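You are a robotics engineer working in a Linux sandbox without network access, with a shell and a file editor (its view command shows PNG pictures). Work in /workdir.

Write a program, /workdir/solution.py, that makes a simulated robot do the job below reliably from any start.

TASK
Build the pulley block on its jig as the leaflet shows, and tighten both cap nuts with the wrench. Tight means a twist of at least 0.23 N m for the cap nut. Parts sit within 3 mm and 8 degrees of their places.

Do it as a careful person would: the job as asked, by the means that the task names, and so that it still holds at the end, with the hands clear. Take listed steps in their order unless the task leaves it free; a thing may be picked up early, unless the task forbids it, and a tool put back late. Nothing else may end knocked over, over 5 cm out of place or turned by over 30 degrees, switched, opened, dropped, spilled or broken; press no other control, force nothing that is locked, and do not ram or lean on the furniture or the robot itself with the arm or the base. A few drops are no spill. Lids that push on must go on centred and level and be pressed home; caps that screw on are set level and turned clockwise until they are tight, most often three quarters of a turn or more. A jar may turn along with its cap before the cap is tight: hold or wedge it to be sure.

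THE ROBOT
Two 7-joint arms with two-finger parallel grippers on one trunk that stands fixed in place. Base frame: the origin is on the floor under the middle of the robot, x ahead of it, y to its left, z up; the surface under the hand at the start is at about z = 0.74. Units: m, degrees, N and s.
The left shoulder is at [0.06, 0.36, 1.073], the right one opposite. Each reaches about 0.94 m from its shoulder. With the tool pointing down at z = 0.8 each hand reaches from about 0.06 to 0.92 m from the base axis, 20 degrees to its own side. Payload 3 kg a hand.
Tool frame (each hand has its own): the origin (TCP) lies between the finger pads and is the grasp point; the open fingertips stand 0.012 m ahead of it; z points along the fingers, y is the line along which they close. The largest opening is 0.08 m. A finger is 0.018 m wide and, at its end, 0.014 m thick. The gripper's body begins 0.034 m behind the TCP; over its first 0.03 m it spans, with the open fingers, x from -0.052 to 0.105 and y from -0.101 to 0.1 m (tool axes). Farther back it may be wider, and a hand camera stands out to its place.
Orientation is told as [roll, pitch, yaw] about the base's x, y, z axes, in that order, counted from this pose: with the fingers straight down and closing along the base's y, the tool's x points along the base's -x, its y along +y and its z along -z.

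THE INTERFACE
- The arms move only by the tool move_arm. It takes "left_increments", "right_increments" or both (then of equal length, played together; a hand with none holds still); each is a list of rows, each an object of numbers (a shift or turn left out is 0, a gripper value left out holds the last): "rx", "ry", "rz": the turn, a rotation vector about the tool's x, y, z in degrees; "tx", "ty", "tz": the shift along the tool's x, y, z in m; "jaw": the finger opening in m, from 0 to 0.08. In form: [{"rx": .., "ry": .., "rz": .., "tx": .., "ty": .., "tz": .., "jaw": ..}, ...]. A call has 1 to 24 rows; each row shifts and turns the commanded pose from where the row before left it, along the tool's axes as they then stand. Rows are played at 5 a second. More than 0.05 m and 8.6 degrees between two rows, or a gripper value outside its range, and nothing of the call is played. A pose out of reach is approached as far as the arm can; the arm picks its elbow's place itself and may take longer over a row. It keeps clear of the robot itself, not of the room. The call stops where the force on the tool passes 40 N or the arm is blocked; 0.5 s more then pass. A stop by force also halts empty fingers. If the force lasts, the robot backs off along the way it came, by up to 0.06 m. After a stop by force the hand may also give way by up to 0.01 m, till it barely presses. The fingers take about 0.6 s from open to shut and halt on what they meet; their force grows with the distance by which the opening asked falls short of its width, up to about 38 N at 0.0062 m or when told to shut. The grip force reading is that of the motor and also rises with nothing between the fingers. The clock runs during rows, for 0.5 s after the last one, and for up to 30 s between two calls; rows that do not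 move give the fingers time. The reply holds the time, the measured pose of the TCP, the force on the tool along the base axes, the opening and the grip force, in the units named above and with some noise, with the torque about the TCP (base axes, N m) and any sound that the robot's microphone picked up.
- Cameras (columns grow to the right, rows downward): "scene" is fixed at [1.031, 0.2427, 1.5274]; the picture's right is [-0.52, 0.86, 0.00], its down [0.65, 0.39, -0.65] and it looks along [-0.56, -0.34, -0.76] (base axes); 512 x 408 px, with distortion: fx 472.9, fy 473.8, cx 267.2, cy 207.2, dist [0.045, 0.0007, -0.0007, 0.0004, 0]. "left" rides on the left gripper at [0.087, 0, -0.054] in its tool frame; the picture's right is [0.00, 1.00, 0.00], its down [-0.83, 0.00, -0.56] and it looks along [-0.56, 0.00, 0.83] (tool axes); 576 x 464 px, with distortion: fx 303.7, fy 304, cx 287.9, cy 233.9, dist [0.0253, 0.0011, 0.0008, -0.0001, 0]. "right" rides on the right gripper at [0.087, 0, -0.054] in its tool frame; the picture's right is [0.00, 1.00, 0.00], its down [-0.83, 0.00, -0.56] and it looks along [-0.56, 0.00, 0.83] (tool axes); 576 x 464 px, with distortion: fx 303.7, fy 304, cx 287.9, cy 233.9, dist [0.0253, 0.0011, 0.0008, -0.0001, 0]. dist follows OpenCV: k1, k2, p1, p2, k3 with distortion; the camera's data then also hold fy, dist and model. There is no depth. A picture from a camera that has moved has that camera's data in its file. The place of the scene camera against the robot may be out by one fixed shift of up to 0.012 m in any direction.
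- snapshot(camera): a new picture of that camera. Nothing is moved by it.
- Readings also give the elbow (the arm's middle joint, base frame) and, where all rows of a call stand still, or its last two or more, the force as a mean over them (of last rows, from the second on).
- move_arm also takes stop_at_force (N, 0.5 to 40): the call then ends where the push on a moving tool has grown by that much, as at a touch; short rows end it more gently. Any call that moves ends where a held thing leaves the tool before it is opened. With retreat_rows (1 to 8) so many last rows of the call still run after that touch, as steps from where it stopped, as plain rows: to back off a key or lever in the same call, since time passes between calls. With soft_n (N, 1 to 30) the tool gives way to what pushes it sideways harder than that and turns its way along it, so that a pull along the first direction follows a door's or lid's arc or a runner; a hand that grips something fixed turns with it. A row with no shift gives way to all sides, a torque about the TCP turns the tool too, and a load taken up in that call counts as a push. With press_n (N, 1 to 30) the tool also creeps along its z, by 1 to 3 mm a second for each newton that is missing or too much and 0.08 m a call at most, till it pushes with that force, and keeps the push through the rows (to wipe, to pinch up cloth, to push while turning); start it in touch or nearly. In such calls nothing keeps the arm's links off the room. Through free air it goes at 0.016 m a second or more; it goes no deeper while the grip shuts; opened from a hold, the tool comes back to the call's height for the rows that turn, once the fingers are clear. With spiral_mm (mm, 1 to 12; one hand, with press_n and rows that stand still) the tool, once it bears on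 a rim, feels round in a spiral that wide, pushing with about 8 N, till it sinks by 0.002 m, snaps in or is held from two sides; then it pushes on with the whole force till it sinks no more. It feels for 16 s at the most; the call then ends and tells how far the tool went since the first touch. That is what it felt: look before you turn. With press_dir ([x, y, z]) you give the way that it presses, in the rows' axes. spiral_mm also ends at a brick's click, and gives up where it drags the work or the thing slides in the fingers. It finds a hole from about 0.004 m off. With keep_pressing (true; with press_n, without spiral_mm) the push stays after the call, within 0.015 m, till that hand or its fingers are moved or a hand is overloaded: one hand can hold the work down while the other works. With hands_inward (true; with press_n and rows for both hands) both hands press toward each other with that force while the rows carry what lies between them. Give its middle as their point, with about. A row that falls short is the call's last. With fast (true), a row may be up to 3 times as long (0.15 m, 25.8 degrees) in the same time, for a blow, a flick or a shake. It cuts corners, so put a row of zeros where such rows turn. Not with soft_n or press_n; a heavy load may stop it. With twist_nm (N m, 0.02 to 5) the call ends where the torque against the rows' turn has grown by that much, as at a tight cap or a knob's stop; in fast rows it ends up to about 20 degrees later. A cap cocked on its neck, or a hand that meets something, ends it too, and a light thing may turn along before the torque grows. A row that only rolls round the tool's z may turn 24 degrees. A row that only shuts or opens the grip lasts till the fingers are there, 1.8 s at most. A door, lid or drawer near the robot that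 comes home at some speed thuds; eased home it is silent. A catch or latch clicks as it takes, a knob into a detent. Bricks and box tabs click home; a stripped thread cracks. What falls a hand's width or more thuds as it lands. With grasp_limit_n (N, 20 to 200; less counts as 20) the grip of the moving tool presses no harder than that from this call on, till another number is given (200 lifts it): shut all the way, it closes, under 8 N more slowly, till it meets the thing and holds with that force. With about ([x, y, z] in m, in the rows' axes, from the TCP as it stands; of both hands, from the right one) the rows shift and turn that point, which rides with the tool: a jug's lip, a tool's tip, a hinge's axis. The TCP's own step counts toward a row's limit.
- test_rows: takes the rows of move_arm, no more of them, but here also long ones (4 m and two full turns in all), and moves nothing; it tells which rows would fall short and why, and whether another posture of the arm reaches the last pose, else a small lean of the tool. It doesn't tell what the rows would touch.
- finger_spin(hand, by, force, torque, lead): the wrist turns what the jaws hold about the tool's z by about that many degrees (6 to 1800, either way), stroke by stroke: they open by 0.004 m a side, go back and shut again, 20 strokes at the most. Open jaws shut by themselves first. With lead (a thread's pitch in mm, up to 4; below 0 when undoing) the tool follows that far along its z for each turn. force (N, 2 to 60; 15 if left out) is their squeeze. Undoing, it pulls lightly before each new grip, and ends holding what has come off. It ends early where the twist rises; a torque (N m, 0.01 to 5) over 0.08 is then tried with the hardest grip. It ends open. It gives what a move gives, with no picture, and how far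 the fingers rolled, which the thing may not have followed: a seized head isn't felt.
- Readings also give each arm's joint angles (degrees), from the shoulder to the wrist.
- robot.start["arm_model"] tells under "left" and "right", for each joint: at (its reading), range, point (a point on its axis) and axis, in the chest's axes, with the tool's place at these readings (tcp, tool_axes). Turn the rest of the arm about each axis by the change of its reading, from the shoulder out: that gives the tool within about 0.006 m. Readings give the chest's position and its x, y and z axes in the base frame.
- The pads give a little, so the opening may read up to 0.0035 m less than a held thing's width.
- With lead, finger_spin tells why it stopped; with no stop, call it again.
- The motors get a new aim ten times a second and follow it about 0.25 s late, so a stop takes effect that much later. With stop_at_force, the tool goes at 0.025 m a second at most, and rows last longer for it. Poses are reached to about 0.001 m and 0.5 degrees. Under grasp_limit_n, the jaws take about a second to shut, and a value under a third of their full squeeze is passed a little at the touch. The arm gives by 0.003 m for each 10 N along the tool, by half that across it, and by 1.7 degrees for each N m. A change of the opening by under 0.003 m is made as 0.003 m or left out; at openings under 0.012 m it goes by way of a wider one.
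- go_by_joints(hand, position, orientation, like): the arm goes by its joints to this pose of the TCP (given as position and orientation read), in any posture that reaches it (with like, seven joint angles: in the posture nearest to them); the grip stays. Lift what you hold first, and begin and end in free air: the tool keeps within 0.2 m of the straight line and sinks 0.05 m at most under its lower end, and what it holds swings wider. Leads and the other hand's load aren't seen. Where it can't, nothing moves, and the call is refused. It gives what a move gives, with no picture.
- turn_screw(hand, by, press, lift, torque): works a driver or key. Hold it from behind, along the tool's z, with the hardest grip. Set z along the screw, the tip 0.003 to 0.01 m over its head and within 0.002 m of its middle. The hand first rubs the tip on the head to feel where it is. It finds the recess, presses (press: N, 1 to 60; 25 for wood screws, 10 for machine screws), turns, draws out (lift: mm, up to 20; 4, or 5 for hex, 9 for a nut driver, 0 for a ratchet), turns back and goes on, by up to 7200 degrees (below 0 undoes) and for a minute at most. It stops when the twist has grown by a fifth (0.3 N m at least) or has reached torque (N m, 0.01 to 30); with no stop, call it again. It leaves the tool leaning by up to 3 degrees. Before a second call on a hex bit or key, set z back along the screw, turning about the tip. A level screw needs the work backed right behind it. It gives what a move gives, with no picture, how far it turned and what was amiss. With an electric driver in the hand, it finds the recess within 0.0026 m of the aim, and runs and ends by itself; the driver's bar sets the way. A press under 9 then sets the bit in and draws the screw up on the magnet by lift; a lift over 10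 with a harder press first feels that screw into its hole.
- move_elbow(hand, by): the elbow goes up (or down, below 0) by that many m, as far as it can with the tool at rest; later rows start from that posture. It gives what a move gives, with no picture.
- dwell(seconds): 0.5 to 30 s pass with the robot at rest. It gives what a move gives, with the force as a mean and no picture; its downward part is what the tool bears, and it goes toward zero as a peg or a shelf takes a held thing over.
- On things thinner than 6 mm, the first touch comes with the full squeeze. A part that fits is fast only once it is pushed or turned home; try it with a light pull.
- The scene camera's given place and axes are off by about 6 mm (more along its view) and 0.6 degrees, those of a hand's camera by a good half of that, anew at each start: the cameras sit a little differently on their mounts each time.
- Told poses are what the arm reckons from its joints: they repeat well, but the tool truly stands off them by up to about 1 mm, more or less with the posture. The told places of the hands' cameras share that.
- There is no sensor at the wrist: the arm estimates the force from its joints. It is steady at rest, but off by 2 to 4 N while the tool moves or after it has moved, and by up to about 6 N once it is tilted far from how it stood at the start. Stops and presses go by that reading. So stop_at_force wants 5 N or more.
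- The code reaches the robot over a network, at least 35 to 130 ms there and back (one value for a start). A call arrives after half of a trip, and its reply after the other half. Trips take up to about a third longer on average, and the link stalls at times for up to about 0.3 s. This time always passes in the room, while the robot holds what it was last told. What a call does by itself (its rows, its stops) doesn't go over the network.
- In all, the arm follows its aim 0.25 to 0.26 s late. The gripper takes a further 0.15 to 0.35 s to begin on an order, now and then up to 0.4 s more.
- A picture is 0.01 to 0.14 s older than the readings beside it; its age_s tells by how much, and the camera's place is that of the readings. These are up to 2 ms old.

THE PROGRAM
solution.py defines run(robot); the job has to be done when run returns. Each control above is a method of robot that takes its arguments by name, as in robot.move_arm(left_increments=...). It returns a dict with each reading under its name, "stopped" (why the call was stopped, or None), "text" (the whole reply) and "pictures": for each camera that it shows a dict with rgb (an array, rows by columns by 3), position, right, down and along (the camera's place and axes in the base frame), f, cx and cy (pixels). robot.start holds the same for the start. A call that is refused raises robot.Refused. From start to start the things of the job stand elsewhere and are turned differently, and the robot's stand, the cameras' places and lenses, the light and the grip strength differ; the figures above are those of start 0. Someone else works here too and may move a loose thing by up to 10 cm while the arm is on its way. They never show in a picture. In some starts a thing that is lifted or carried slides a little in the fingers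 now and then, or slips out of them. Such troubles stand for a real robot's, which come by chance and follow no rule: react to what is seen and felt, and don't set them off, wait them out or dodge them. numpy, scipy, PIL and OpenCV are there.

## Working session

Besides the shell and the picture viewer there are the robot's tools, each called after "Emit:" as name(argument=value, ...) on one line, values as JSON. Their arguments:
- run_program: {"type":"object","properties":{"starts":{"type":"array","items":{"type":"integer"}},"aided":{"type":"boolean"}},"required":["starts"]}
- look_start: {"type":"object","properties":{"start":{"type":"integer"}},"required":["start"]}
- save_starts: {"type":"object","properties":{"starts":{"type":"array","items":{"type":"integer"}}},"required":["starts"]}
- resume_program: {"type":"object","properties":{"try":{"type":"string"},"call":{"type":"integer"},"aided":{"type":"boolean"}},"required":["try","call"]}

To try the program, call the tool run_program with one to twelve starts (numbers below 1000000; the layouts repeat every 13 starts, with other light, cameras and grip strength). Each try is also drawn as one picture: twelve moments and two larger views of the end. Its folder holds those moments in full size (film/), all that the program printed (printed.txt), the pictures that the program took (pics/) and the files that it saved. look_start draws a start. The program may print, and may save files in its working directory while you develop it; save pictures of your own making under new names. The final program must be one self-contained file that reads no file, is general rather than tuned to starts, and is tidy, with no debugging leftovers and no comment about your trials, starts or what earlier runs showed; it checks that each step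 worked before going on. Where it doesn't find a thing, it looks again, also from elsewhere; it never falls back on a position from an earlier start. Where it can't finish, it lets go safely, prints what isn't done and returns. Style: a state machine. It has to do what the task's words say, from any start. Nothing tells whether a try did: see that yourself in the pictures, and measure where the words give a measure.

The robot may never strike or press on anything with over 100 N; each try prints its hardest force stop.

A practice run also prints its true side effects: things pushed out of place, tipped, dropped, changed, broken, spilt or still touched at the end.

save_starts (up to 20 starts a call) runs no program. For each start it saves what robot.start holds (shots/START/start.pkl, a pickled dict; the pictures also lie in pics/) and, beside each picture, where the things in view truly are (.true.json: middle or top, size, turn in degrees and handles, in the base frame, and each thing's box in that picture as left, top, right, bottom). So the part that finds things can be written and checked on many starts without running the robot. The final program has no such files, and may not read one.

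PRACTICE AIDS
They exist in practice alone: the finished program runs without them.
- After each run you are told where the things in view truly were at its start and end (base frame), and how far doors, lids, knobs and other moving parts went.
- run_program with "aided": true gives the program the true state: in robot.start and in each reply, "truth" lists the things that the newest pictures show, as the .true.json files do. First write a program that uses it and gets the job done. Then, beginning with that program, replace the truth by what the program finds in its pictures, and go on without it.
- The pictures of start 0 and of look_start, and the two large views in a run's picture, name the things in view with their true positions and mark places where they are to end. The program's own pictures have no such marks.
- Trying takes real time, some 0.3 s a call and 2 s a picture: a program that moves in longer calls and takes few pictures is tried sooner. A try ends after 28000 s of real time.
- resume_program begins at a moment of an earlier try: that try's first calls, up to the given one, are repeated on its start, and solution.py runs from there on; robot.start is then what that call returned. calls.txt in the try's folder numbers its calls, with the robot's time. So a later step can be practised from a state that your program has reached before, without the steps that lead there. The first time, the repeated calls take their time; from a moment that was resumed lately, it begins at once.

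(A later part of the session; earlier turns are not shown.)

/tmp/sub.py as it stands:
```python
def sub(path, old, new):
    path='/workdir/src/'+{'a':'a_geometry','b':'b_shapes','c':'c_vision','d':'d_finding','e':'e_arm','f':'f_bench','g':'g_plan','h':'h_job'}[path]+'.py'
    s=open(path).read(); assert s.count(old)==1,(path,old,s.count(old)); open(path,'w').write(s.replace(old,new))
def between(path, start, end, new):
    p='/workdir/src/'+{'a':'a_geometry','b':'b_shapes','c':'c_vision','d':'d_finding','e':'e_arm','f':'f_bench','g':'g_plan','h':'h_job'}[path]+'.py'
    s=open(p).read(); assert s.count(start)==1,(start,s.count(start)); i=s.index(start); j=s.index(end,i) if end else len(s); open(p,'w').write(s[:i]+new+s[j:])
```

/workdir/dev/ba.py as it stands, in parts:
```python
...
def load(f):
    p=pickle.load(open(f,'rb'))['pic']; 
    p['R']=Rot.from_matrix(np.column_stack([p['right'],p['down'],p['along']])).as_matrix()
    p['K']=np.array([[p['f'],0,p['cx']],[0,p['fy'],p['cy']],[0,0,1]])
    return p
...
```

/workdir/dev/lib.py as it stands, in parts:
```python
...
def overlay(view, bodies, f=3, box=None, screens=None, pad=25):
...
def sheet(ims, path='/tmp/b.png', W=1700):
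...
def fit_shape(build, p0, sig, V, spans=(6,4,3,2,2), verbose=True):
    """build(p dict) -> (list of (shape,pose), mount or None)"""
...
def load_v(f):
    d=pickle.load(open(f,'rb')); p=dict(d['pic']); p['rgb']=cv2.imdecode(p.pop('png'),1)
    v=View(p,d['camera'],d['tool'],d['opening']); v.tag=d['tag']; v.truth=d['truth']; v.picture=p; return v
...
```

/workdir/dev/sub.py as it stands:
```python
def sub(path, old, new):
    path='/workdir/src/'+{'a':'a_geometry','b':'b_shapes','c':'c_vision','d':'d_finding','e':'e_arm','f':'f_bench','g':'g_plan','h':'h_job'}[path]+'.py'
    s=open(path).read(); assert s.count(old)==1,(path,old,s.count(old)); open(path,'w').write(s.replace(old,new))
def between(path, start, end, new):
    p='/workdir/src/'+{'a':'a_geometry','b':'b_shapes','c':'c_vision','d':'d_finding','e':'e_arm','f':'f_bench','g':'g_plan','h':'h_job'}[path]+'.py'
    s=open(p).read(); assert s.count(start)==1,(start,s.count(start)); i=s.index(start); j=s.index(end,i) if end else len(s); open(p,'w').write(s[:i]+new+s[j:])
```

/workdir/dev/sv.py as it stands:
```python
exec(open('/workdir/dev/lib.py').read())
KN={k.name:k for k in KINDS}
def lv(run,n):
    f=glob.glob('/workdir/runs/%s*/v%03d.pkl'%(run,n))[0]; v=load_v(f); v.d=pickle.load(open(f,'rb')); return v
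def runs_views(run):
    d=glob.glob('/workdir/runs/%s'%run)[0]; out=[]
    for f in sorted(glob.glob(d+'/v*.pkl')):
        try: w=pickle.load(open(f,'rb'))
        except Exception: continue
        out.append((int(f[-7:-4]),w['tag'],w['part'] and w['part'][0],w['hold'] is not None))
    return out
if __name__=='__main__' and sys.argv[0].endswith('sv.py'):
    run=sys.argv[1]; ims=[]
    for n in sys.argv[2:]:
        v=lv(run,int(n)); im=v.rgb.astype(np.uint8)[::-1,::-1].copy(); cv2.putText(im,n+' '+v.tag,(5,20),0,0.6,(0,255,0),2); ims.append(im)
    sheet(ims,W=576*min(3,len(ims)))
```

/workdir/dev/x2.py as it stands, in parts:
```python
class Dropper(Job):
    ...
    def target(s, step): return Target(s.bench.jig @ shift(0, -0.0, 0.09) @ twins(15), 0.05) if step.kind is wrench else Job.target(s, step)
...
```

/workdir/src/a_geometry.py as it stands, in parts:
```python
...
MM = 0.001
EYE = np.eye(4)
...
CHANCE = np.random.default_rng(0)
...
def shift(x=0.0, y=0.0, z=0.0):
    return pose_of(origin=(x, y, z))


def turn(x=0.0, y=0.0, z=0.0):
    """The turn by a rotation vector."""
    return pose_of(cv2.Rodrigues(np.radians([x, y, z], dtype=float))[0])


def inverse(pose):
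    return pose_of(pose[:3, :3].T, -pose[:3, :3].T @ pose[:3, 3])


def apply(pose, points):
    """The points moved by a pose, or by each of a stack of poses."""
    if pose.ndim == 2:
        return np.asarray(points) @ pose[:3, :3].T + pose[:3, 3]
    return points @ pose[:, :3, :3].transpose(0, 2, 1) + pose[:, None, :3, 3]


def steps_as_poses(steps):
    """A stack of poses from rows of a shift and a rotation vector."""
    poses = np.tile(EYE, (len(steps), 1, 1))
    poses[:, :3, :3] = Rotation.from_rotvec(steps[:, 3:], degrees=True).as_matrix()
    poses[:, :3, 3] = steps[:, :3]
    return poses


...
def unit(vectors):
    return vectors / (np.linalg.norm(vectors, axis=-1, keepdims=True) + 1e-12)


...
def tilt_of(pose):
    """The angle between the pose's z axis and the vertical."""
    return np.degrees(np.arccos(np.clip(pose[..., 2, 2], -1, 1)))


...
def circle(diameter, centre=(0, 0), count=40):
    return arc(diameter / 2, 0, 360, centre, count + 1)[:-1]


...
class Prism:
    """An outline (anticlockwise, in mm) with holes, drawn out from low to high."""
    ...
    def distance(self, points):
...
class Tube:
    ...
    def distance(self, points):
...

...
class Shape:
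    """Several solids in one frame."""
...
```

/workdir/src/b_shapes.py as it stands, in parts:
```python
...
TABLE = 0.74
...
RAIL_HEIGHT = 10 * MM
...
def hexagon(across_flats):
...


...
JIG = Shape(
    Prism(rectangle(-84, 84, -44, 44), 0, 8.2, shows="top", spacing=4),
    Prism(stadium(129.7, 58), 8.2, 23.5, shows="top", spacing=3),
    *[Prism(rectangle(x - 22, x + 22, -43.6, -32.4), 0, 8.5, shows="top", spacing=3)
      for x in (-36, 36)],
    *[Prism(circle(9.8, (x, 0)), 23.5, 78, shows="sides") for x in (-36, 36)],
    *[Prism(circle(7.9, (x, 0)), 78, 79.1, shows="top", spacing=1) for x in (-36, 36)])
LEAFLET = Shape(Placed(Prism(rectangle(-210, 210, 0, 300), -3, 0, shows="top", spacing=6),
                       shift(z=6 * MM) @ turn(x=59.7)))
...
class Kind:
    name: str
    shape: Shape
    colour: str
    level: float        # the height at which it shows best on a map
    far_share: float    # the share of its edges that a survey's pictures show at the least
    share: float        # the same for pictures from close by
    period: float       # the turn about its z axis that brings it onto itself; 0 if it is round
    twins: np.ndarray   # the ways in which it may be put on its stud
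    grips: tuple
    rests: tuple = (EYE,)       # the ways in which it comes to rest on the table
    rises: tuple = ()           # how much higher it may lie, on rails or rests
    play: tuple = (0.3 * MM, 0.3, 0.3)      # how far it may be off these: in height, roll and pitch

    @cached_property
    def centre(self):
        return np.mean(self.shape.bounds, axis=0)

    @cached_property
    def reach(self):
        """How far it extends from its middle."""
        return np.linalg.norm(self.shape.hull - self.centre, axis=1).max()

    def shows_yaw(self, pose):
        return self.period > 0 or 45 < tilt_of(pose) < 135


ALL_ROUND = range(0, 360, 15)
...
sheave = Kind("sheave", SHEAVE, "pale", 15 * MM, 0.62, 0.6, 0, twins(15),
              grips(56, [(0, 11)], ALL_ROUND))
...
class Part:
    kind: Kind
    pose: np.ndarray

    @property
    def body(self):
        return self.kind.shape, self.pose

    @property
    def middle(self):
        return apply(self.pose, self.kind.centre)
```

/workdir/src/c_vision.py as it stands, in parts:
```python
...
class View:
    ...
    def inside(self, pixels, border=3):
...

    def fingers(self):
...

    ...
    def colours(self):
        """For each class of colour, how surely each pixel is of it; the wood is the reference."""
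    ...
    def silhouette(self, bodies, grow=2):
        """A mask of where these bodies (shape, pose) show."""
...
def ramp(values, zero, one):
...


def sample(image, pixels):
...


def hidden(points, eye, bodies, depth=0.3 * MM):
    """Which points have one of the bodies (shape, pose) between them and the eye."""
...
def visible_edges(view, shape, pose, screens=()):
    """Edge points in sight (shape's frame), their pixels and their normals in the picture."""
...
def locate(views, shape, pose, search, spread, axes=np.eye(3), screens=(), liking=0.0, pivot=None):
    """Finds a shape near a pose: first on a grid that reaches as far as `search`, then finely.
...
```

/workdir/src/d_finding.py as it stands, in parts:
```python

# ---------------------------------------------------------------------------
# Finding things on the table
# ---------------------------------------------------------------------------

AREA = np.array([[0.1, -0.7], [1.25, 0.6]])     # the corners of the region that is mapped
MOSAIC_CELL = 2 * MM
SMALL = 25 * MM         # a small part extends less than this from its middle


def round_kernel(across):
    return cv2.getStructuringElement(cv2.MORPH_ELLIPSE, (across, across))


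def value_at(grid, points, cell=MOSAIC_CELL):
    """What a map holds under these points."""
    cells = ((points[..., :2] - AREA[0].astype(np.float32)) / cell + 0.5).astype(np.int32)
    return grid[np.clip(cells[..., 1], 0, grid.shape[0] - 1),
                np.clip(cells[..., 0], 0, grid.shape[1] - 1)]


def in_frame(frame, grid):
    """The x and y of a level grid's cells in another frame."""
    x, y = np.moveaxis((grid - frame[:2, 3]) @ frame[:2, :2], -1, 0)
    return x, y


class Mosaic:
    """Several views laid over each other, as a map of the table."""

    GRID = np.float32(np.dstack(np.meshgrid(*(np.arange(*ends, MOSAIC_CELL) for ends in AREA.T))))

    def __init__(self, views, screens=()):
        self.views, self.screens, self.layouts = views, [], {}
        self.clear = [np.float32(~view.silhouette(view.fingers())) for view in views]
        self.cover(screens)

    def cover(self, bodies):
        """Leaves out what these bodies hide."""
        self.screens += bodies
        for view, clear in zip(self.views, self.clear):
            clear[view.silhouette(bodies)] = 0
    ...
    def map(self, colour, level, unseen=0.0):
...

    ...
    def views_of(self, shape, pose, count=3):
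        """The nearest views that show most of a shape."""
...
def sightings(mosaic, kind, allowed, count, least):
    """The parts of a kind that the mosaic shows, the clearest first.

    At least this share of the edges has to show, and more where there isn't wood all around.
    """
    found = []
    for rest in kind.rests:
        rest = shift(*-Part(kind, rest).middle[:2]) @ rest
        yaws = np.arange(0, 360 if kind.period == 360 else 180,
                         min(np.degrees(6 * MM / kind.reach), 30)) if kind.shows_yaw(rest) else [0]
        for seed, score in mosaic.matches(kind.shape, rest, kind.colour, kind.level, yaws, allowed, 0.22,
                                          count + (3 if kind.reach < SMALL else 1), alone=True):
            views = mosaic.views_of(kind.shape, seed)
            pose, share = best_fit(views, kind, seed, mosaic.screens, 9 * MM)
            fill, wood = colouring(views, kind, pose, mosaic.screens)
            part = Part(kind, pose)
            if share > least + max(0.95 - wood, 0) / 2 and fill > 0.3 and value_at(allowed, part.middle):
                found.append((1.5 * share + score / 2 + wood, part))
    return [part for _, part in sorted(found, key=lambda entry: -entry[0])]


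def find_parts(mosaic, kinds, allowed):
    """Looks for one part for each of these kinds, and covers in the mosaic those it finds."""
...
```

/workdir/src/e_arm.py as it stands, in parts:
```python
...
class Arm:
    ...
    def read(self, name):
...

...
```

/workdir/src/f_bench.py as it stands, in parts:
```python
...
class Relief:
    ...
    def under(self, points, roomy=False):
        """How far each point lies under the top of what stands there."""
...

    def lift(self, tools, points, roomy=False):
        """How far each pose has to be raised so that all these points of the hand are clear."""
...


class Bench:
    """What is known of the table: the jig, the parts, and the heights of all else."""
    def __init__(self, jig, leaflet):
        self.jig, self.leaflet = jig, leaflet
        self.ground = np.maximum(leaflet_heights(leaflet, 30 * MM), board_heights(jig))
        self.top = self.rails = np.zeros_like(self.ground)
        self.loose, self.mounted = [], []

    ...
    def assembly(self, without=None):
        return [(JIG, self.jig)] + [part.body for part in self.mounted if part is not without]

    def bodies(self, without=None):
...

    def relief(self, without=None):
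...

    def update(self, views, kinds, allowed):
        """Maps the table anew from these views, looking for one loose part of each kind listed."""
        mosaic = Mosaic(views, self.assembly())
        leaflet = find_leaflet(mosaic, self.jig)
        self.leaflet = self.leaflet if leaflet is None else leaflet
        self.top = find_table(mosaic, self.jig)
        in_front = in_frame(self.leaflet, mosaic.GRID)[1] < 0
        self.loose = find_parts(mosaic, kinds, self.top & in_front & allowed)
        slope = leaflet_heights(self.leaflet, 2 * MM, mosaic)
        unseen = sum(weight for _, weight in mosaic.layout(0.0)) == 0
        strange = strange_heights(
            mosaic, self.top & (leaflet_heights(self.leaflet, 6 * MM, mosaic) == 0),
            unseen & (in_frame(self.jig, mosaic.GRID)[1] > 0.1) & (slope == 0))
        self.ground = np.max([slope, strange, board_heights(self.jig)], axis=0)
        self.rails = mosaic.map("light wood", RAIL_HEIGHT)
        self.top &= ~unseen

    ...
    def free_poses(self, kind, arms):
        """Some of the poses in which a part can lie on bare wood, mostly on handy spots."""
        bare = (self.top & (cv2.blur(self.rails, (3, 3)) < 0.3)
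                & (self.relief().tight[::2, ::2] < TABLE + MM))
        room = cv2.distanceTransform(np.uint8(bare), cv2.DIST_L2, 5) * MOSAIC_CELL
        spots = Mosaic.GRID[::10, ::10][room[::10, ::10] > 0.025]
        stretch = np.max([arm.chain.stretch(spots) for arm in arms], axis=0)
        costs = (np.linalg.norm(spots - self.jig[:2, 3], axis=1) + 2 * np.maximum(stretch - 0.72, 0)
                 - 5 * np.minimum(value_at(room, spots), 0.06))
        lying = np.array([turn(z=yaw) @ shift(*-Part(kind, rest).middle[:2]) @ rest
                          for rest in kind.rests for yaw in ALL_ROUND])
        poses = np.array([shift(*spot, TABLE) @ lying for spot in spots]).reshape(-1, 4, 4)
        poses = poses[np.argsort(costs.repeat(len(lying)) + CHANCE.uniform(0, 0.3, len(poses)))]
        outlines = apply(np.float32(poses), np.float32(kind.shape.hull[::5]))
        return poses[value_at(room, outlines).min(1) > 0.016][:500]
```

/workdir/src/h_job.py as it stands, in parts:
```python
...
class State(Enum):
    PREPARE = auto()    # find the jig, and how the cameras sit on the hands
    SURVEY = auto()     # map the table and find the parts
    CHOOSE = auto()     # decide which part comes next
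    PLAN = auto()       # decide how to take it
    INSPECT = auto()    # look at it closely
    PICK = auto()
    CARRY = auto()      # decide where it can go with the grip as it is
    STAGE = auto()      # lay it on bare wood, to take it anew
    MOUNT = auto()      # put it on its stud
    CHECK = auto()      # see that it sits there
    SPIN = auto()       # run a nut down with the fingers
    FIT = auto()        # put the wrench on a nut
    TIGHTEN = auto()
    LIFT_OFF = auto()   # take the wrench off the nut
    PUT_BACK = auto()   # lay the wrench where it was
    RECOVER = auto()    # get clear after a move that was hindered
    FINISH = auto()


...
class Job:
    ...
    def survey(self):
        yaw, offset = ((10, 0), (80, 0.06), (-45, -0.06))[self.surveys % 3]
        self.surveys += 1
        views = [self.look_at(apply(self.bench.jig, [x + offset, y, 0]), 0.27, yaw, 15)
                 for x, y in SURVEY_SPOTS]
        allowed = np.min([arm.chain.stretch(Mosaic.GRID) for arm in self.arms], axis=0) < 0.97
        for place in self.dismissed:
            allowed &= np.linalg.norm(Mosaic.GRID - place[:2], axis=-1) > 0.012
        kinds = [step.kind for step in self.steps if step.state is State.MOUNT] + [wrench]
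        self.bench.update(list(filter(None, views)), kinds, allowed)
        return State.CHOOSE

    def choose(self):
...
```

View /tmp/b.png

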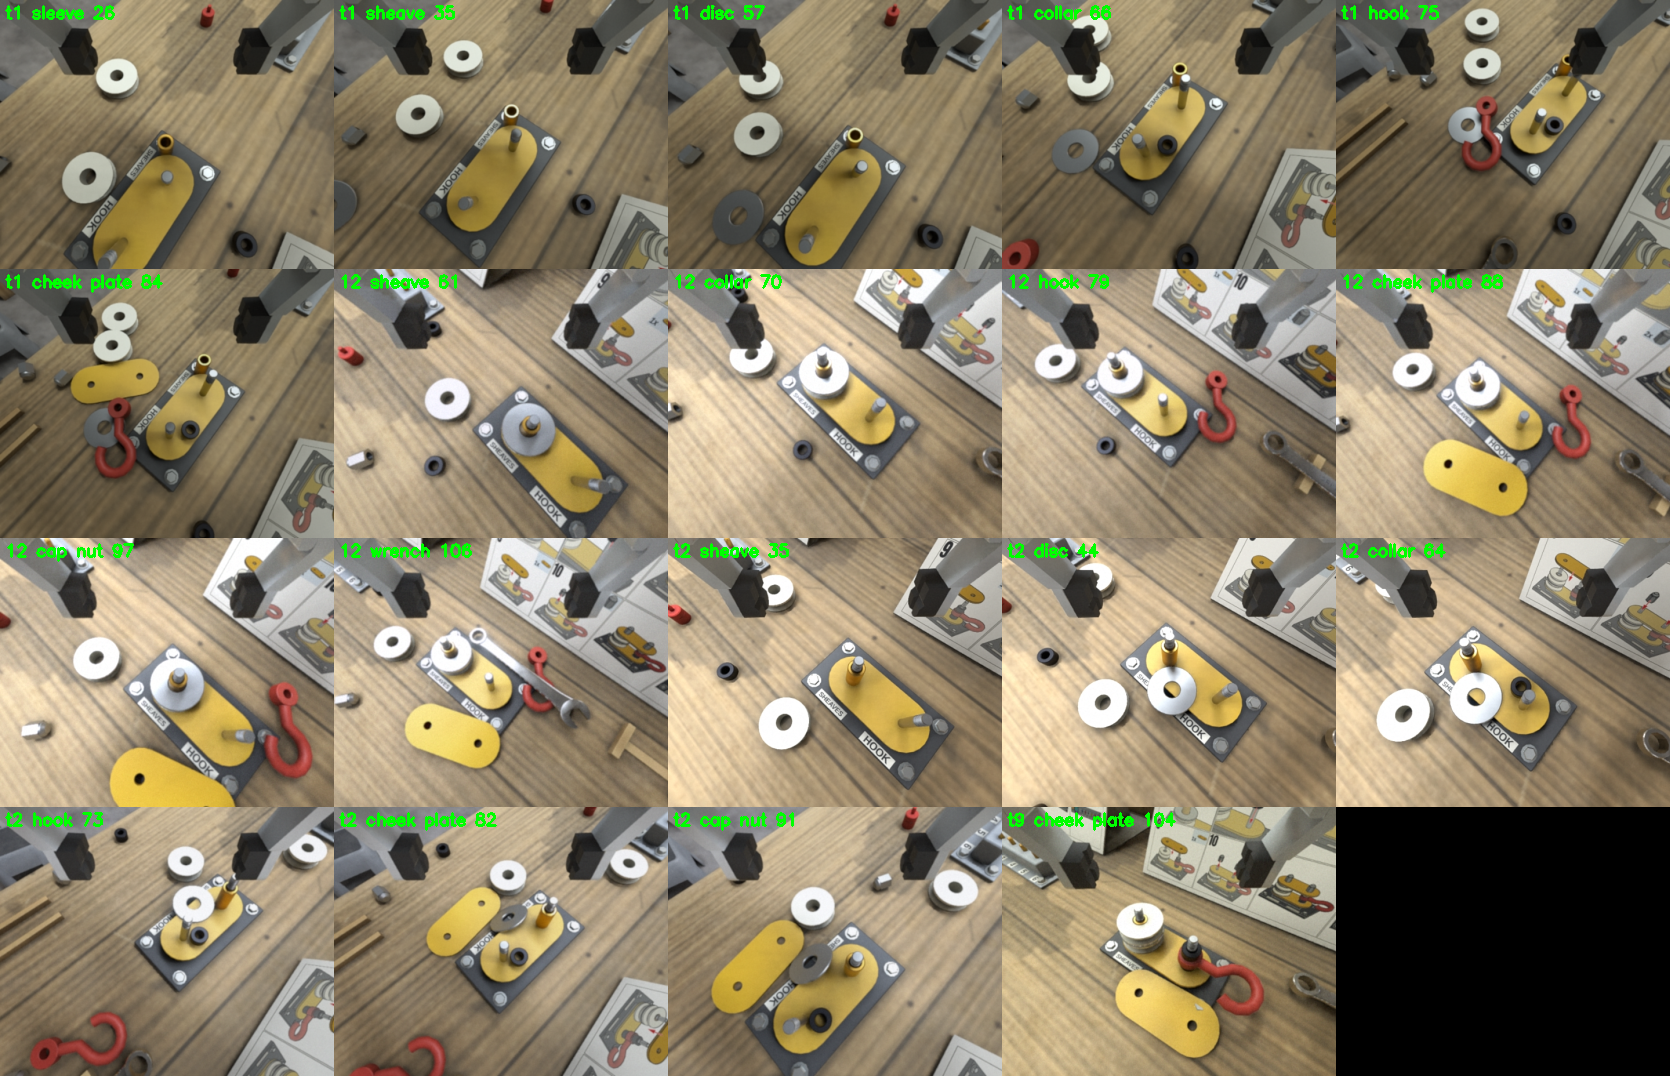

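```bash
cd /workdir && grep -n "def load_v" -A8 dev/lib.py; cat > /tmp/ff.py <<'E'
class Likeness:
    """Tells fast, for many poses, how much the views look like a part there and not like what is known."""

    SIDES = unit(CHANCE.normal(size=(300, 3)))

    def __init__(self, views, kind, known):
        self.views, self.kind = views, kind
        self.outlines = np.float32([self.outline(kind.centre + 0.2 * side) for side in self.SIDES])
        inner = CHANCE.uniform(*kind.shape.bounds, (2000, 3))
        self.inner = np.float32(inner[kind.shape.distance(inner) < 0][:16])
        self.fields = [self.new_edges(view, known) for view in views]

    def outline(self, eye, count=48):
        """Edge points that show from there, each with a second point along its edge."""
        points, ways = self.kind.shape.edges(eye)
        shown = np.flatnonzero(~hidden(points, eye, [(self.kind.shape, EYE)]))
        shown = shown[np.arange(count) * len(shown) // count]
        return points[shown], points[shown] + ways[shown] * MM

    @staticmethod
    def new_edges(view, known):
        """For each pixel the doubled direction of its edge, unless a known body has an edge there."""
        xx, xy, yy = np.moveaxis(view.contrast, -1, 0)
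        field = np.dstack([yy - xx, -2 * xy])
        field /= np.linalg.norm(field, axis=-1, keepdims=True) + (4 * view.grain) ** 2
        field[view.silhouette(view.fingers())] = 0
        for shape, pose in known:
            _, pixels, normals = visible_edges(view, shape, pose, [body for body in known if body[1] is not pose])
            along = normals[:, ::-1] * [3, -3]
            cv2.polylines(field, np.rint(np.stack([pixels - along, pixels + along], 1)).astype(np.int32), False, (0, 0), 3)
        return field

    def rate(self, poses, blur):
        edges = colour = 0
        for view, field in zip(self.views, self.fields):
            seen = np.float32(inverse(view.camera) @ poses)
            toward = -np.einsum("nji,nj->ni", seen[:, :3, :3], apply(seen, np.float32(self.kind.centre[None]))[:, 0])
            first, second = (view.pixels(apply(seen, points)) for points in self.outlines[np.argmax(toward @ self.SIDES.T, 1)].swapaxes(0, 1))
            x, y = np.moveaxis(unit(second - first), -1, 0)
            a, b = np.moveaxis(sample(cv2.GaussianBlur(field, (0, 0), blur), first), -1, 0)
            edges += np.mean((a * (x * x - y * y) + 2 * b * x * y) * view.inside(first), 1)
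            inner = view.pixels(apply(seen, self.inner))
            colour += np.mean(sample(view.colours[self.kind.colour], inner) * view.inside(inner), 1)
        return edges * colour / len(self.views) ** 2


def find_fallen(views, kind, place, known, relief):
    """A part that lies anyhow near this place, also on top of other things. Or None."""
    count = 60000
    steps = np.zeros((2, count, 6))
    steps[0, :, :2] = place[:2] + CHANCE.normal(0, 0.06, (count, 2))
    steps[0, :, 3:5] = CHANCE.normal(0, 1, (count, 2)) * CHANCE.choice([0, 10, 30], (count, 1))
    steps[1, :, 5] = CHANCE.uniform(0, 360, count)
    poses = steps_as_poses(steps[0]) @ steps_as_poses(steps[1]) @ CHANCE.choice([shift(*-Part(kind, rest).middle) @ rest for rest in kind.rests], count)
    poses[:, 2, 3] += relief.lift(poses, CHANCE.choice(kind.shape.hull, 60))
    likeness = Likeness(views, kind, known)
    for blur, kept, brood, stray in SCHEDULE:
        scores = np.concatenate([likeness.rate(some, blur) for some in np.array_split(poses, len(poses) // 5000 + 1)])
        families = scores.reshape(count, -1)
        best = np.arange(count) * families.shape[1] + families.argmax(1)
        best = best[np.argsort(-scores[best])[:kept]]
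        poses, count = poses[best].repeat(brood, 0), kept
        steps = CHANCE.normal(0, stray * MM, (len(poses), 6)) * np.repeat([1, np.degrees(1 / kind.reach)], 3)
        steps *= (np.arange(len(poses)) % brood / brood)[:, None]
        poses = poses @ shift(*kind.centre) @ steps_as_poses(steps) @ shift(*-kind.centre)
    out=[]
    for pose,sc in zip(poses,scores[best]):
        pose, share = locate(views, kind.shape, pose, [0] * 6, [2 * MM] * 3 + [5] * 3, screens=known)
        out.append((pose,share,likeness.rate(pose[None],1)[0],sc))
    return out
SCHEDULE=[(5,3000,8,6),(5,1500,12,5),(4,700,20,4),(3,300,30,3),(3,150,50,3),(2,80,60,2),(2,40,100,1.5),(1,20,100,1),(1,8,1,0)]
E
cat > dev/fallen_test.py <<'E'
exec(open('/workdir/dev/sv.py').read())
import re,os
if os.path.exists('/tmp/ff.py'): exec(open('/tmp/ff.py').read())
cases=[]
for d in sorted(glob.glob('/workdir/runs/024*')):
    for l in open(d+'/log.txt'):
        if l.startswith('DROP'): cases.append((d,l.split(' v')[0][5:],int(re.search(r' v(\d+)',l)[1])))
cases+=[('/workdir/runs/024_start2','disc',82),('/workdir/runs/024_start2','disc',91)]
cases+=[(cases[k][0],name,cases[k][2]) for k,name in ((6,'cap nut'),(6,'sleeve'),(12,'collar'),(12,'disc'),(12,'cheek plate'),(8,'disc'),(0,'cap nut'),(12,'hook'),(12,'wrench'),(18,'sheave'),(18,'collar'),(18,'cap nut'))]
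def case(k):
    d,name,n=cases[k]; V=[load_v(d+'/v%03d.pkl'%i) for i in range(n-4,n)]; w=pickle.load(open(d+'/v%03d.pkl'%(n-1),'rb'))
    b=Bench(w['jig'],w['jig']@shift(y=0.14)); b.mounted=[Part(KN[a],p) for a,p in w['mounted']]; b.loose=[Part(KN[a],p) for a,p in w['loose']]
    T=[t for i in range(n-4,n) for t in pickle.load(open(d+'/v%03d.pkl'%i,'rb'))['truth'] or [] if name.split()[-1] in t['name']]
    return V,KN[name],w['part'][1][:3,3],b,T
if __name__=='__main__' and 'fallen' in sys.argv[0]:
  ims=[]
  for k in map(int,sys.argv[2:]):
    V,kind,place,b,T=case(k); t=time.time()
    out=sorted(find_fallen(V,kind,place,b.bodies(),b.relief()),key=lambda e:-e[2]*e[1])
    def err(p):
        m=apply(p,kind.centre); t=min(T,key=lambda t:np.linalg.norm(t['centre']-m),default=None)
        return '-' if t is None else '%dmm t%d/%d'%(np.linalg.norm(t['centre']-m)*1e3,tilt_of(p),t.get('tilt',0))
    print(k,kind.name,' | '.join('%s sh%.2f l%.2f'%(err(e[0]),e[1],e[2]) for e in out[:1]+out[3:4]+out[-1:]),'%.0fs'%(time.time()-t),flush=True)
    for v in V[1:3]:
        im=overlay(v,[(kind.shape,out[0][0])],2,screens=b.bodies()); ims.append(cv2.resize(im,None,fx=200/im.shape[0],fy=200/im.shape[0]))
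  sheet(ims,sys.argv[1])
E
(python dev/fallen_test.py /tmp/b.png $(seq 0 15) > /tmp/d1.txt 2>&1 & python dev/fallen_test.py /tmp/c.png $(seq 16 32) > /tmp/d2.txt 2>&1; wait); cat /tmp/d1.txt /tmp/d2.txt
```

```text
99:def load_view(f,mount=NOMINAL):
100-    d=pickle.load(open(f,'rb')); p=d['pic']; h=d['hand']
101-    tool=pose_of(told_camera(p)[:3,:3]@NOMINAL[:3,:3].T, d['rd'][h+'_position'])
102-    return View(p,tool@mount,tool,d['rd'][h+'_width'])
103-
104-def colour_image(v):
105-    c=v.colours; im=np.zeros_like(v.rgb)
106-    for k,col in (('wood',(60,40,0)),('grey',(90,90,160)),('pale',(255,255,255)),('dark',(0,200,255)),('yellow',(255,220,0)),('red',(255,0,0))):
107-        im=im*(1-c[k][...,None])+c[k][...,None]*np.array(col)
--
110:def load_v(f):
111-    d=pickle.load(open(f,'rb')); p=dict(d['pic']); p['rgb']=cv2.imdecode(p.pop('png'),1)
112-    v=View(p,d['camera'],d['tool'],d['opening']); v.tag=d['tag']; v.truth=d['truth']; v.picture=p; return v
113-def survey_dir(s): return glob.glob('/workdir/runs/01[23]_start%d'%s)[0]
114-def load_survey(s):
115-    d=survey_dir(s); V=[load_v(f) for f in sorted(glob.glob(d+'/v*.pkl'))]
116-    st=pickle.load(open(d+'/state.pkl','rb')) if s!=11 else dict(jig=shift(.7807,-.111,.74)@turn(z=-89.9),leaflet=shift(.902,-.186,.74)@turn(z=-85.8))
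117-    return V,st
118-def truth_of(V):
0 sleeve 0mm t1/0 sh0.69 l0.31 | 0mm t0/0 sh0.69 l0.30 | 3mm t10/0 sh0.60 l0.30 13s
1 sheave 0mm t0/0 sh0.80 l0.73 | 0mm t0/0 sh0.80 l0.72 | 0mm t0/0 sh0.80 l0.71 16s
2 disc 97mm t0/0 sh0.77 l0.81 | 97mm t0/0 sh0.77 l0.80 | 97mm t0/0 sh0.77 l0.80 15s
3 collar 0mm t1/0 sh0.66 l0.37 | 0mm t1/0 sh0.66 l0.37 | 0mm t0/0 sh0.67 l0.34 11s
4 hook 1mm t10/11 sh0.62 l0.38 | 1mm t10/11 sh0.62 l0.38 | 1mm t10/11 sh0.62 l0.37 13s
5 cheek plate 1mm t2/177 sh0.88 l0.71 | 0mm t2/177 sh0.88 l0.71 | 0mm t2/177 sh0.88 l0.70 14s
6 sheave 0mm t1/180 sh0.77 l0.75 | 0mm t1/180 sh0.76 l0.75 | 0mm t1/180 sh0.77 l0.74 15s
7 collar 1mm t1/180 sh0.64 l0.42 | 1mm t1/180 sh0.63 l0.42 | 1mm t2/180 sh0.64 l0.41 13s
8 hook 2mm t12/12 sh0.53 l0.39 | 2mm t12/12 sh0.53 l0.39 | 2mm t12/12 sh0.53 l0.39 13s
9 cheek plate 1mm t3/176 sh0.83 l0.66 | 1mm t3/176 sh0.83 l0.66 | 1mm t3/176 sh0.83 l0.65 14s
10 cap nut 118mm t0/90 sh0.66 l0.46 | 118mm t1/90 sh0.65 l0.45 | 118mm t2/90 sh0.65 l0.39 17s
11 wrench 2mm t3/176 sh0.58 l0.36 | 2mm t3/176 sh0.58 l0.36 | 2mm t1/176 sh0.58 l0.36 17s
12 sheave 0mm t0/180 sh0.82 l0.76 | 0mm t0/180 sh0.82 l0.75 | 0mm t0/180 sh0.82 l0.73 17s
13 disc 82mm t2/0 sh0.72 l0.71 | 81mm t2/0 sh0.72 l0.71 | 81mm t2/0 sh0.72 l0.71 14s
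14 collar 0mm t1/0 sh0.71 l0.35 | 0mm t0/0 sh0.71 l0.34 | 0mm t1/0 sh0.71 l0.33 16s
15 hook 1mm t179/180 sh0.45 l0.24 | 2mm t179/180 sh0.45 l0.24 | 1mm t179/180 sh0.45 l0.24 19s
16 cheek plate 0mm t0/180 sh0.89 l0.71 | 0mm t0/180 sh0.89 l0.71 | 0mm t0/180 sh0.89 l0.71 15s
17 cap nut 89mm t0/90 sh0.69 l0.47 | 89mm t2/90 sh0.71 l0.43 | 89mm t1/90 sh0.70 l0.40 14s
18 cheek plate 1mm t10/11 sh0.87 l0.61 | 1mm t10/11 sh0.88 l0.60 | 1mm t10/11 sh0.87 l0.60 15s
19 disc 73mm t1/39 sh0.76 l0.78 | 73mm t1/39 sh0.76 l0.77 | 73mm t1/39 sh0.75 l0.77 14s
20 disc 74mm t1/38 sh0.74 l0.81 | 74mm t1/38 sh0.74 l0.81 | 74mm t1/38 sh0.74 l0.80 16s
21 cap nut 150mm t1/90 sh0.68 l0.44 | 149mm t1/90 sh0.68 l0.43 | 150mm t0/90 sh0.68 l0.42 13s
22 sleeve 53mm t83/0 sh0.14 l0.09 | 54mm t73/0 sh0.12 l0.04 | 52mm t74/0 sh0.12 l0.01 13s
23 collar 164mm t24/0 sh0.53 l0.13 | 164mm t25/0 sh0.53 l0.12 | 259mm t56/0 sh0.33 l0.12 15s
24 disc 222mm t1/0 sh0.75 l0.75 | 222mm t1/0 sh0.75 l0.75 | 222mm t1/0 sh0.75 l0.74 16s
25 cheek plate 342mm t0/0 sh0.94 l0.03 | 342mm t0/0 sh0.93 l0.03 | 342mm t0/0 sh0.90 l0.02 11s
26 disc 109mm t1/0 sh0.70 l0.37 | 109mm t1/0 sh0.70 l0.36 | 143mm t48/0 sh0.44 l0.35 11s
27 cap nut 249mm t4/90 sh0.71 l0.43 | 249mm t1/90 sh0.71 l0.40 | 249mm t2/90 sh0.71 l0.36 15s
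28 hook 545mm t153/0 sh0.21 l0.01 | 578mm t155/0 sh0.18 l0.01 | 575mm t26/0 sh0.15 l0.00 17s
29 wrench 290mm t48/2 sh0.32 l0.14 | 258mm t31/2 sh0.37 l0.08 | 253mm t7/2 sh0.20 l0.09 17s
30 sheave 124mm t60/0 sh0.37 l0.22 | 116mm t60/0 sh0.38 l0.16 | 110mm t61/0 sh0.31 l0.15 16s
31 collar 38mm t81/0 sh0.40 l0.15 | 35mm t81/0 sh0.39 l0.14 | 48mm t89/0 sh0.39 l0.08 17s
32 cap nut 167mm t2/90 sh0.68 l0.32 | 167mm t1/90 sh0.68 l0.31 | 167mm t2/90 sh0.67 l0.31 11s
```

```bash
cd /workdir && cat > /tmp/t.py <<'E'
exec(open('/workdir/dev/fallen_test.py').read())
ims=[]
for k in (6,12):
    V,kind,place,b,T=case(k)
    for v in V:
        for sx,sy in ((-1,-1),(-1,1)):
            bolt=Shape(Prism(circle(16,(sx*73,sy*33)),8.2,9.6,shows='top',spacing=1),Prism(circle(13,(sx*73,sy*33)),9.6,14,shows='top',spacing=1))
            im=overlay(v,[(bolt,b.jig)],5,pad=8)
            ims.append(im)
sheet(ims,W=1700)
E
python /tmp/t.py
```

```text
(no output)
```

View /tmp/b.png

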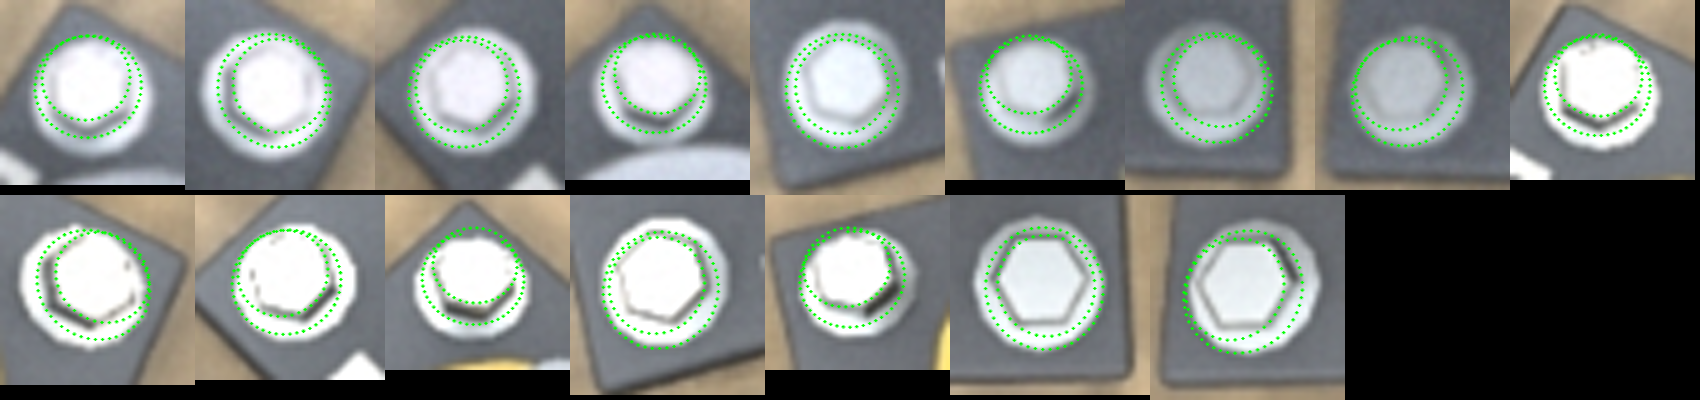

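```bash
cd /workdir && rm /tmp/ff.py && cat > /tmp/e.py <<'E'
exec(open('/workdir/dev/sub.py').read())
sub('b','''    *[Prism(circle(9.8, (x, 0)), 23.5, 78''','''    *[Prism(circle(16, (x, y)), 8.2, 13, shows="") for x in (-73.5, 73.5) for y in (-33.5, 33.5)],
    *[Prism(circle(9.8, (x, 0)), 23.5, 78''')
sub('b','''    kind: Kind
    pose: np.ndarray

''','''    kind: Kind
    pose: np.ndarray
    fallen: bool = False    # whether it may lie askew, or on top of something

''')
sub('b','''    def shows_yaw(self''','''    @cached_property
    def centred_rests(self):
        """The rests, each with the part's middle over the origin."""
        return np.array([shift(*-apply(rest, self.centre)[:2]) @ rest for rest in self.rests])

    def shows_yaw(self''')
sub('d','''    for rest in kind.rests:
        rest = shift(*-Part(kind, rest).middle[:2]) @ rest
''','''    for rest in kind.centred_rests:
''')
sub('f','''        lying = np.array([turn(z=yaw) @ shift(*-Part(kind, rest).middle[:2]) @ rest
                          for rest in kind.rests for yaw in ALL_ROUND])
''','''        lying = np.concatenate([turn(z=yaw) @ kind.centred_rests for yaw in ALL_ROUND])
''')
open('/workdir/src/d_finding.py','a').write('''

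# ---------------------------------------------------------------------------
# Finding a part that has fallen, and may lie anyhow
# ---------------------------------------------------------------------------

# The rounds of the search: blur (pixels), poses that are kept, variants of each, their scatter (mm)
ROUNDS = ((5, 3000, 8, 6), (5, 1500, 12, 5), (4, 700, 20, 4), (3, 300, 30, 3), (3, 150, 50, 3),
          (2, 80, 60, 2), (2, 40, 100, 1.5), (1, 20, 100, 1), (1, 1, 1, 0))


def new_edges(view, known):
    """For each pixel the doubled direction of its edge, except where a known body has an edge."""
    xx, xy, yy = np.moveaxis(view.contrast, -1, 0)
    field = np.dstack([yy - xx, -2 * xy])
    field /= np.linalg.norm(field, axis=-1, keepdims=True) + (4 * view.grain) ** 2
    field[view.silhouette(view.fingers())] = 0
    for body in known:
        _, pixels, normals = visible_edges(view, *body, [other for other in known if other is not body])
        along = normals[:, ::-1] * [3, -3]
        strokes = np.rint(np.stack([pixels - along, pixels + along], 1)).astype(np.int32)
        cv2.polylines(field, strokes, False, (0, 0), 3)
    return field


class Likeness:
    """Tells for many poses at once how much the views look as if a part lay there."""

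    SIDES = unit(CHANCE.normal(size=(300, 3)))

    def __init__(self, views, kind, known, relief):
        self.views, self.kind, self.relief = views, kind, relief
        self.fields = [new_edges(view, known) for view in views]
        self.outlines = np.float32([self.outline(kind.centre + 0.2 * side) for side in self.SIDES])
        inner = CHANCE.uniform(*kind.shape.bounds, (2000, 3))
        self.inner = np.float32(inner[kind.shape.distance(inner) < 0][:24])

    def outline(self, eye, count=48):
        """Edge points that show from there, and for each a second one along its edge."""
        points, ways = self.kind.shape.edges(eye)
        shown = np.flatnonzero(~hidden(points, eye, [(self.kind.shape, EYE)]))
        shown = shown[np.arange(count) * len(shown) // count]
        return points[shown], points[shown] + ways[shown] * MM

    def rate(self, poses, blur):
        edges = colour = 0
        for view, field in zip(self.views, self.fields):
            seen = np.float32(inverse(view.camera) @ poses)
            inner = apply(seen, self.inner)
            sides = np.argmin(np.einsum("nji,nj->ni", seen[:, :3, :3], inner.mean(1)) @ self.SIDES.T, 1)
            first, second = (view.pixels(apply(seen, self.outlines[sides, k])) for k in (0, 1))
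            x, y = np.moveaxis(unit(second - first), -1, 0)
            a, b = np.moveaxis(sample(cv2.GaussianBlur(field, (0, 0), blur), first), -1, 0)
            edges += np.mean((a * (x * x - y * y) + 2 * b * x * y) * view.inside(first), 1)
            pixels = view.pixels(inner)
            colour += np.mean(sample(view.colours[self.kind.colour], pixels) * view.inside(pixels), 1)
        depths = self.relief.under(apply(np.float32(poses), self.inner))
        lies_on_top = np.mean(ramp(depths, 4 * MM, MM), 1) * ramp(depths.max(1), -14 * MM, -6 * MM)
        return edges * colour * lies_on_top / len(self.views) ** 2


def find_fallen(views, kind, place, scatter, known, relief):
    """A part that lies anyhow on top of the relief, about so far from a place. Or None."""
    count = 60000
    moves, yaws = np.zeros((2, count, 6))
    moves[:, :2] = CHANCE.normal(place[:2], scatter, (count, 2))
    moves[:, 3:5] = CHANCE.normal(0, CHANCE.choice([0, 10, 30], (count, 1)), (count, 2))
    yaws[:, 5] = CHANCE.uniform(0, 360, count)
    poses = steps_as_poses(moves) @ steps_as_poses(yaws) @ CHANCE.choice(kind.centred_rests, count)
    poses[:, 2, 3] += relief.lift(poses, CHANCE.choice(kind.shape.hull, 60))
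    likeness, middle = Likeness(views, kind, known, relief), shift(*kind.centre)
    for blur, kept, variants, stray in ROUNDS:
        scores = np.concatenate([likeness.rate(some, blur)
                                 for some in np.array_split(poses, len(poses) // 5000 + 1)])
        best = np.arange(0, len(poses), len(poses) // count) + scores.reshape(count, -1).argmax(1)
        poses, count = poses[best[np.argsort(-scores[best])[:kept]]].repeat(variants, 0), kept
        sizes = np.outer(np.arange(len(poses)) % variants / variants * stray * MM,
                         np.repeat([1, np.degrees(1 / kind.reach)], 3))
        poses = poses @ middle @ steps_as_poses(CHANCE.normal(0, sizes)) @ inverse(middle)
    pose, share = locate(views, kind.shape, poses[0], [0] * 6, [2 * MM] * 3 + [5] * 3, screens=known)
    return Part(kind, pose, fallen=True) if share > kind.share and scores.max() > 0.18 else None
''')
E
python /tmp/e.py; python - <<'E'
s=open('/workdir/dev/fallen_test.py').read()
s=s.replace("    return V,KN[name]","""    for t in {str(t['centre']):t for i in range(n-4,n) for t in pickle.load(open(d+'/v%03d.pkl'%i,'rb'))['truth'] or [] if 'sheave' in t['name']}.values():
        if name!='sheave' and min(np.linalg.norm(p.middle-t['centre']) for p in b.loose+b.mounted)>0.01: b.loose.append(Part(sheave,shift(*(t['centre']-sheave.centre))))
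    return V,KN[name]""")
a=s.index("    out=sorted"); b=s.index("    def err")
s=s[:a]+"    got=find_fallen(V,kind,place,0.06,b.bodies(),b.relief()); out=[(*_last[0],_last[1])]\n"+s[b:]
s=s.replace("out[:1]+out[3:4]+out[-1:]),","out),bool(got),")
s=s.replace("if __name__=='__main__' and 'fallen'","""_last=[0,0]; _loc=locate; _rate=Likeness.rate
def locate(*a,**k): _last[0]=_loc(*a,**k); return _last[0]
def rate(*a): r=_rate(*a); _last[1]=r.max(); return r
Likeness.rate=rate
if __name__=='__main__' and 'fallen'""")
open('/workdir/dev/fallen_test.py','w').write(s)
E
(python dev/fallen_test.py /tmp/b.png $(seq 0 15) > /tmp/d1.txt 2>&1 & python dev/fallen_test.py /tmp/c.png $(seq 16 32) > /tmp/d2.txt 2>&1; wait); cat /tmp/d1.txt /tmp/d2.txt
```

```text
0 sleeve 0mm t0/0 sh0.68 l0.31 True 14s
1 sheave 0mm t0/0 sh0.80 l0.72 True 14s
2 disc 0mm t2/0 sh0.41 l0.18 False 17s
3 collar 0mm t1/0 sh0.67 l0.38 True 16s
4 hook 1mm t10/11 sh0.62 l0.41 True 16s
5 cheek plate 1mm t2/177 sh0.88 l0.66 True 15s
6 sheave 0mm t1/180 sh0.77 l0.75 True 12s
7 collar 0mm t1/180 sh0.64 l0.44 True 16s
8 hook 2mm t12/12 sh0.53 l0.38 True 20s
9 cheek plate 1mm t3/176 sh0.83 l0.65 True 17s
10 cap nut 117mm t9/90 sh0.44 l0.24 True 15s
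11 wrench 0mm t0/176 sh0.56 l0.38 True 19s
12 sheave 0mm t0/180 sh0.82 l0.76 True 20s
13 disc 0mm t0/0 sh0.81 l0.56 True 13s
14 collar 0mm t1/0 sh0.71 l0.39 True 14s
15 hook 1mm t179/180 sh0.45 l0.22 True 19s
16 cheek plate 0mm t0/180 sh0.89 l0.69 True 15s
17 cap nut 88mm t14/90 sh0.46 l0.29 True 16s
18 cheek plate 1mm t10/11 sh0.88 l0.60 True 18s
19 disc 1mm t36/39 sh0.53 l0.24 True 19s
20 disc 0mm t35/38 sh0.49 l0.25 False 17s
21 cap nut 149mm t2/90 sh0.44 l0.24 True 17s
22 sleeve 54mm t81/0 sh0.15 l0.08 False 18s
23 collar 163mm t13/0 sh0.50 l0.12 False 14s
24 disc 261mm t46/0 sh0.33 l0.28 False 14s
25 cheek plate 342mm t0/0 sh0.93 l0.07 False 17s
26 disc 140mm t51/0 sh0.41 l0.29 False 13s
27 cap nut 249mm t19/90 sh0.43 l0.26 True 16s
28 hook 591mm t152/0 sh0.25 l0.01 False 20s
29 wrench 263mm t48/2 sh0.33 l0.12 False 18s
30 sheave 115mm t44/0 sh0.27 l0.12 False 17s
31 collar 34mm t81/0 sh0.40 l0.12 False 16s
32 cap nut 166mm t9/90 sh0.36 l0.17 False 12s
```

```bash
cd /workdir && cat > /tmp/t.py <<'E'
exec(open('/workdir/dev/fallen_test.py').read())
for k in (6,12,18):
    V,kind,place,b,T=case(k)
    def build(p):
        return [(Shape(*[s for sx,sy in ((-1,-1),(-1,1),(1,1)) for s in (Prism(circle(p['d'],(sx*p['x'],sy*p['y'])),8,p['z'],shows='top',spacing=1),Prism(hexagon(p['h'])+(sx*p['x'],sy*p['y']),9,p['t'],shows='top',spacing=1))]),b.jig)],None
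    try: fit_shape(build,dict(d=18.3,x=73.5,y=33.5,z=9,h=10.8,t=13.5),{'*':1},V,spans=(3,2,2))
    except Exception as e: print(e)
E
python /tmp/t.py | cut -c1-200
```

```text
{'d': 17.65, 'x': 72.13, 'y': 32.03, 'z': 8.8, 'h': 10.44, 't': 14.93} share 0.62 rms 0.28
{'d': 17.52, 'x': 72.25, 'y': 32.05, 'z': 8.68, 'h': 10.78, 't': 14.85} share 0.72 rms 0.25
{'d': 17.76, 'x': 72.27, 'y': 32.13, 'z': 8.24, 'h': 10.48, 't': 14.03} share 0.59 rms 0.25
```

```bash
cd /workdir && cat > /tmp/e.py <<'E'
exec(open('/workdir/dev/sub.py').read())
sub('b','''    *[Prism(circle(16, (x, y)), 8.2, 13, shows="") for x in (-73.5, 73.5) for y in (-33.5, 33.5)],
''','')
sub('b','''LEAFLET = Shape(''','''BOLTS = Shape(*[Prism(outline + (x, y), 8, top, shows="top") for x in (-72.2, 72.2) for y in (-32, 32)
                for outline, top in ((circle(17.7), 8.7), (hexagon(10.5), 14.6))])
LEAFLET = Shape(''')
sub('d','if share > kind.share and scores.max() > 0.18','if share > 0.44 and scores.max() > 0.18')
sub('f','return [(JIG, self.jig)] + [','return [(JIG, self.jig), (BOLTS, self.jig)] + [')
sub('f','''        self.top = self.rails =''','''        self.fixed = np.full_like(self.ground, np.inf)      # the heights that every survey showed
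        self.top = self.rails =''')
sub('f','''        self.rails = mosaic.map("light wood", RAIL_HEIGHT)
''','''        self.fixed = np.minimum(self.fixed, self.ground)
        self.rails = mosaic.map("light wood", RAIL_HEIGHT)
''')
sub('f','''        """Maps the table anew from these views, looking for one loose part of each kind listed."""
        mosaic = Mosaic(views, self.assembly())''','''        """Maps the table anew from these views, looking for one more part of each kind listed."""
        mosaic = Mosaic(views, self.bodies())''')
sub('f','self.loose = find_parts(','self.loose += find_parts(')
sub('h','''    CHOOSE = auto() ''','''    SEARCH = auto()     # look for a part that has fallen
    CHOOSE = auto() ''')
sub('h','''        kinds = [step.kind for step in self.steps if step.state is State.MOUNT] + [wrench]
        self.bench.update(list(filter(None, views)), kinds, allowed)
        return State.CHOOSE
''','''        self.bench.loose = [part for part in self.bench.loose if part.fallen]
        self.bench.update(list(filter(None, views)), self.missing(), allowed)
        return State.SEARCH if set(self.lost) & set(self.missing()) else State.CHOOSE

    def search(self):
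        kind = next(kind for kind in self.missing() if kind in self.lost)
        place = self.lost[kind] + CHANCE.normal(0, 0.04 * (self.tries[State.SEARCH] > 1), 3)
        place[2] = TABLE + 0.03
        views = self.views_of(place, 0.19 + 0.5 * kind.reach, (-60, 10, 80, 150))
        self.part = self.bench.find_fallen(views, kind, place, 0.06)
        if self.part is None:
            return State.SURVEY
        seats = self.target(self.steps[0]).poses
        if kind is self.steps[0].kind is not wrench and np.any(
                np.linalg.norm(apply(seats, kind.centre[None]) - self.part.middle, axis=-1) < 3 * MM):
            return self.put_on_stud(seats[0])
        self.bench.loose.append(self.part)
        return State.CHOOSE
''')
E
python /tmp/e.py; python dev/fallen_test.py /tmp/b.png 10 17 21 > /tmp/d1.txt 2>&1 & python dev/fallen_test.py /tmp/c.png 27 32 4 > /tmp/d2.txt 2>&1; wait; cat /tmp/d1.txt /tmp/d2.txt
```

```text
10 cap nut 262mm t127/90 sh0.25 l0.15 False 18s
17 cap nut 147mm t99/90 sh0.30 l0.17 False 18s
21 cap nut 291mm t119/90 sh0.29 l0.15 False 20s
27 cap nut 317mm t69/90 sh0.35 l0.10 False 18s
32 cap nut 285mm t61/90 sh0.25 l0.15 False 18s
4 hook 1mm t10/11 sh0.62 l0.38 True 19s
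```

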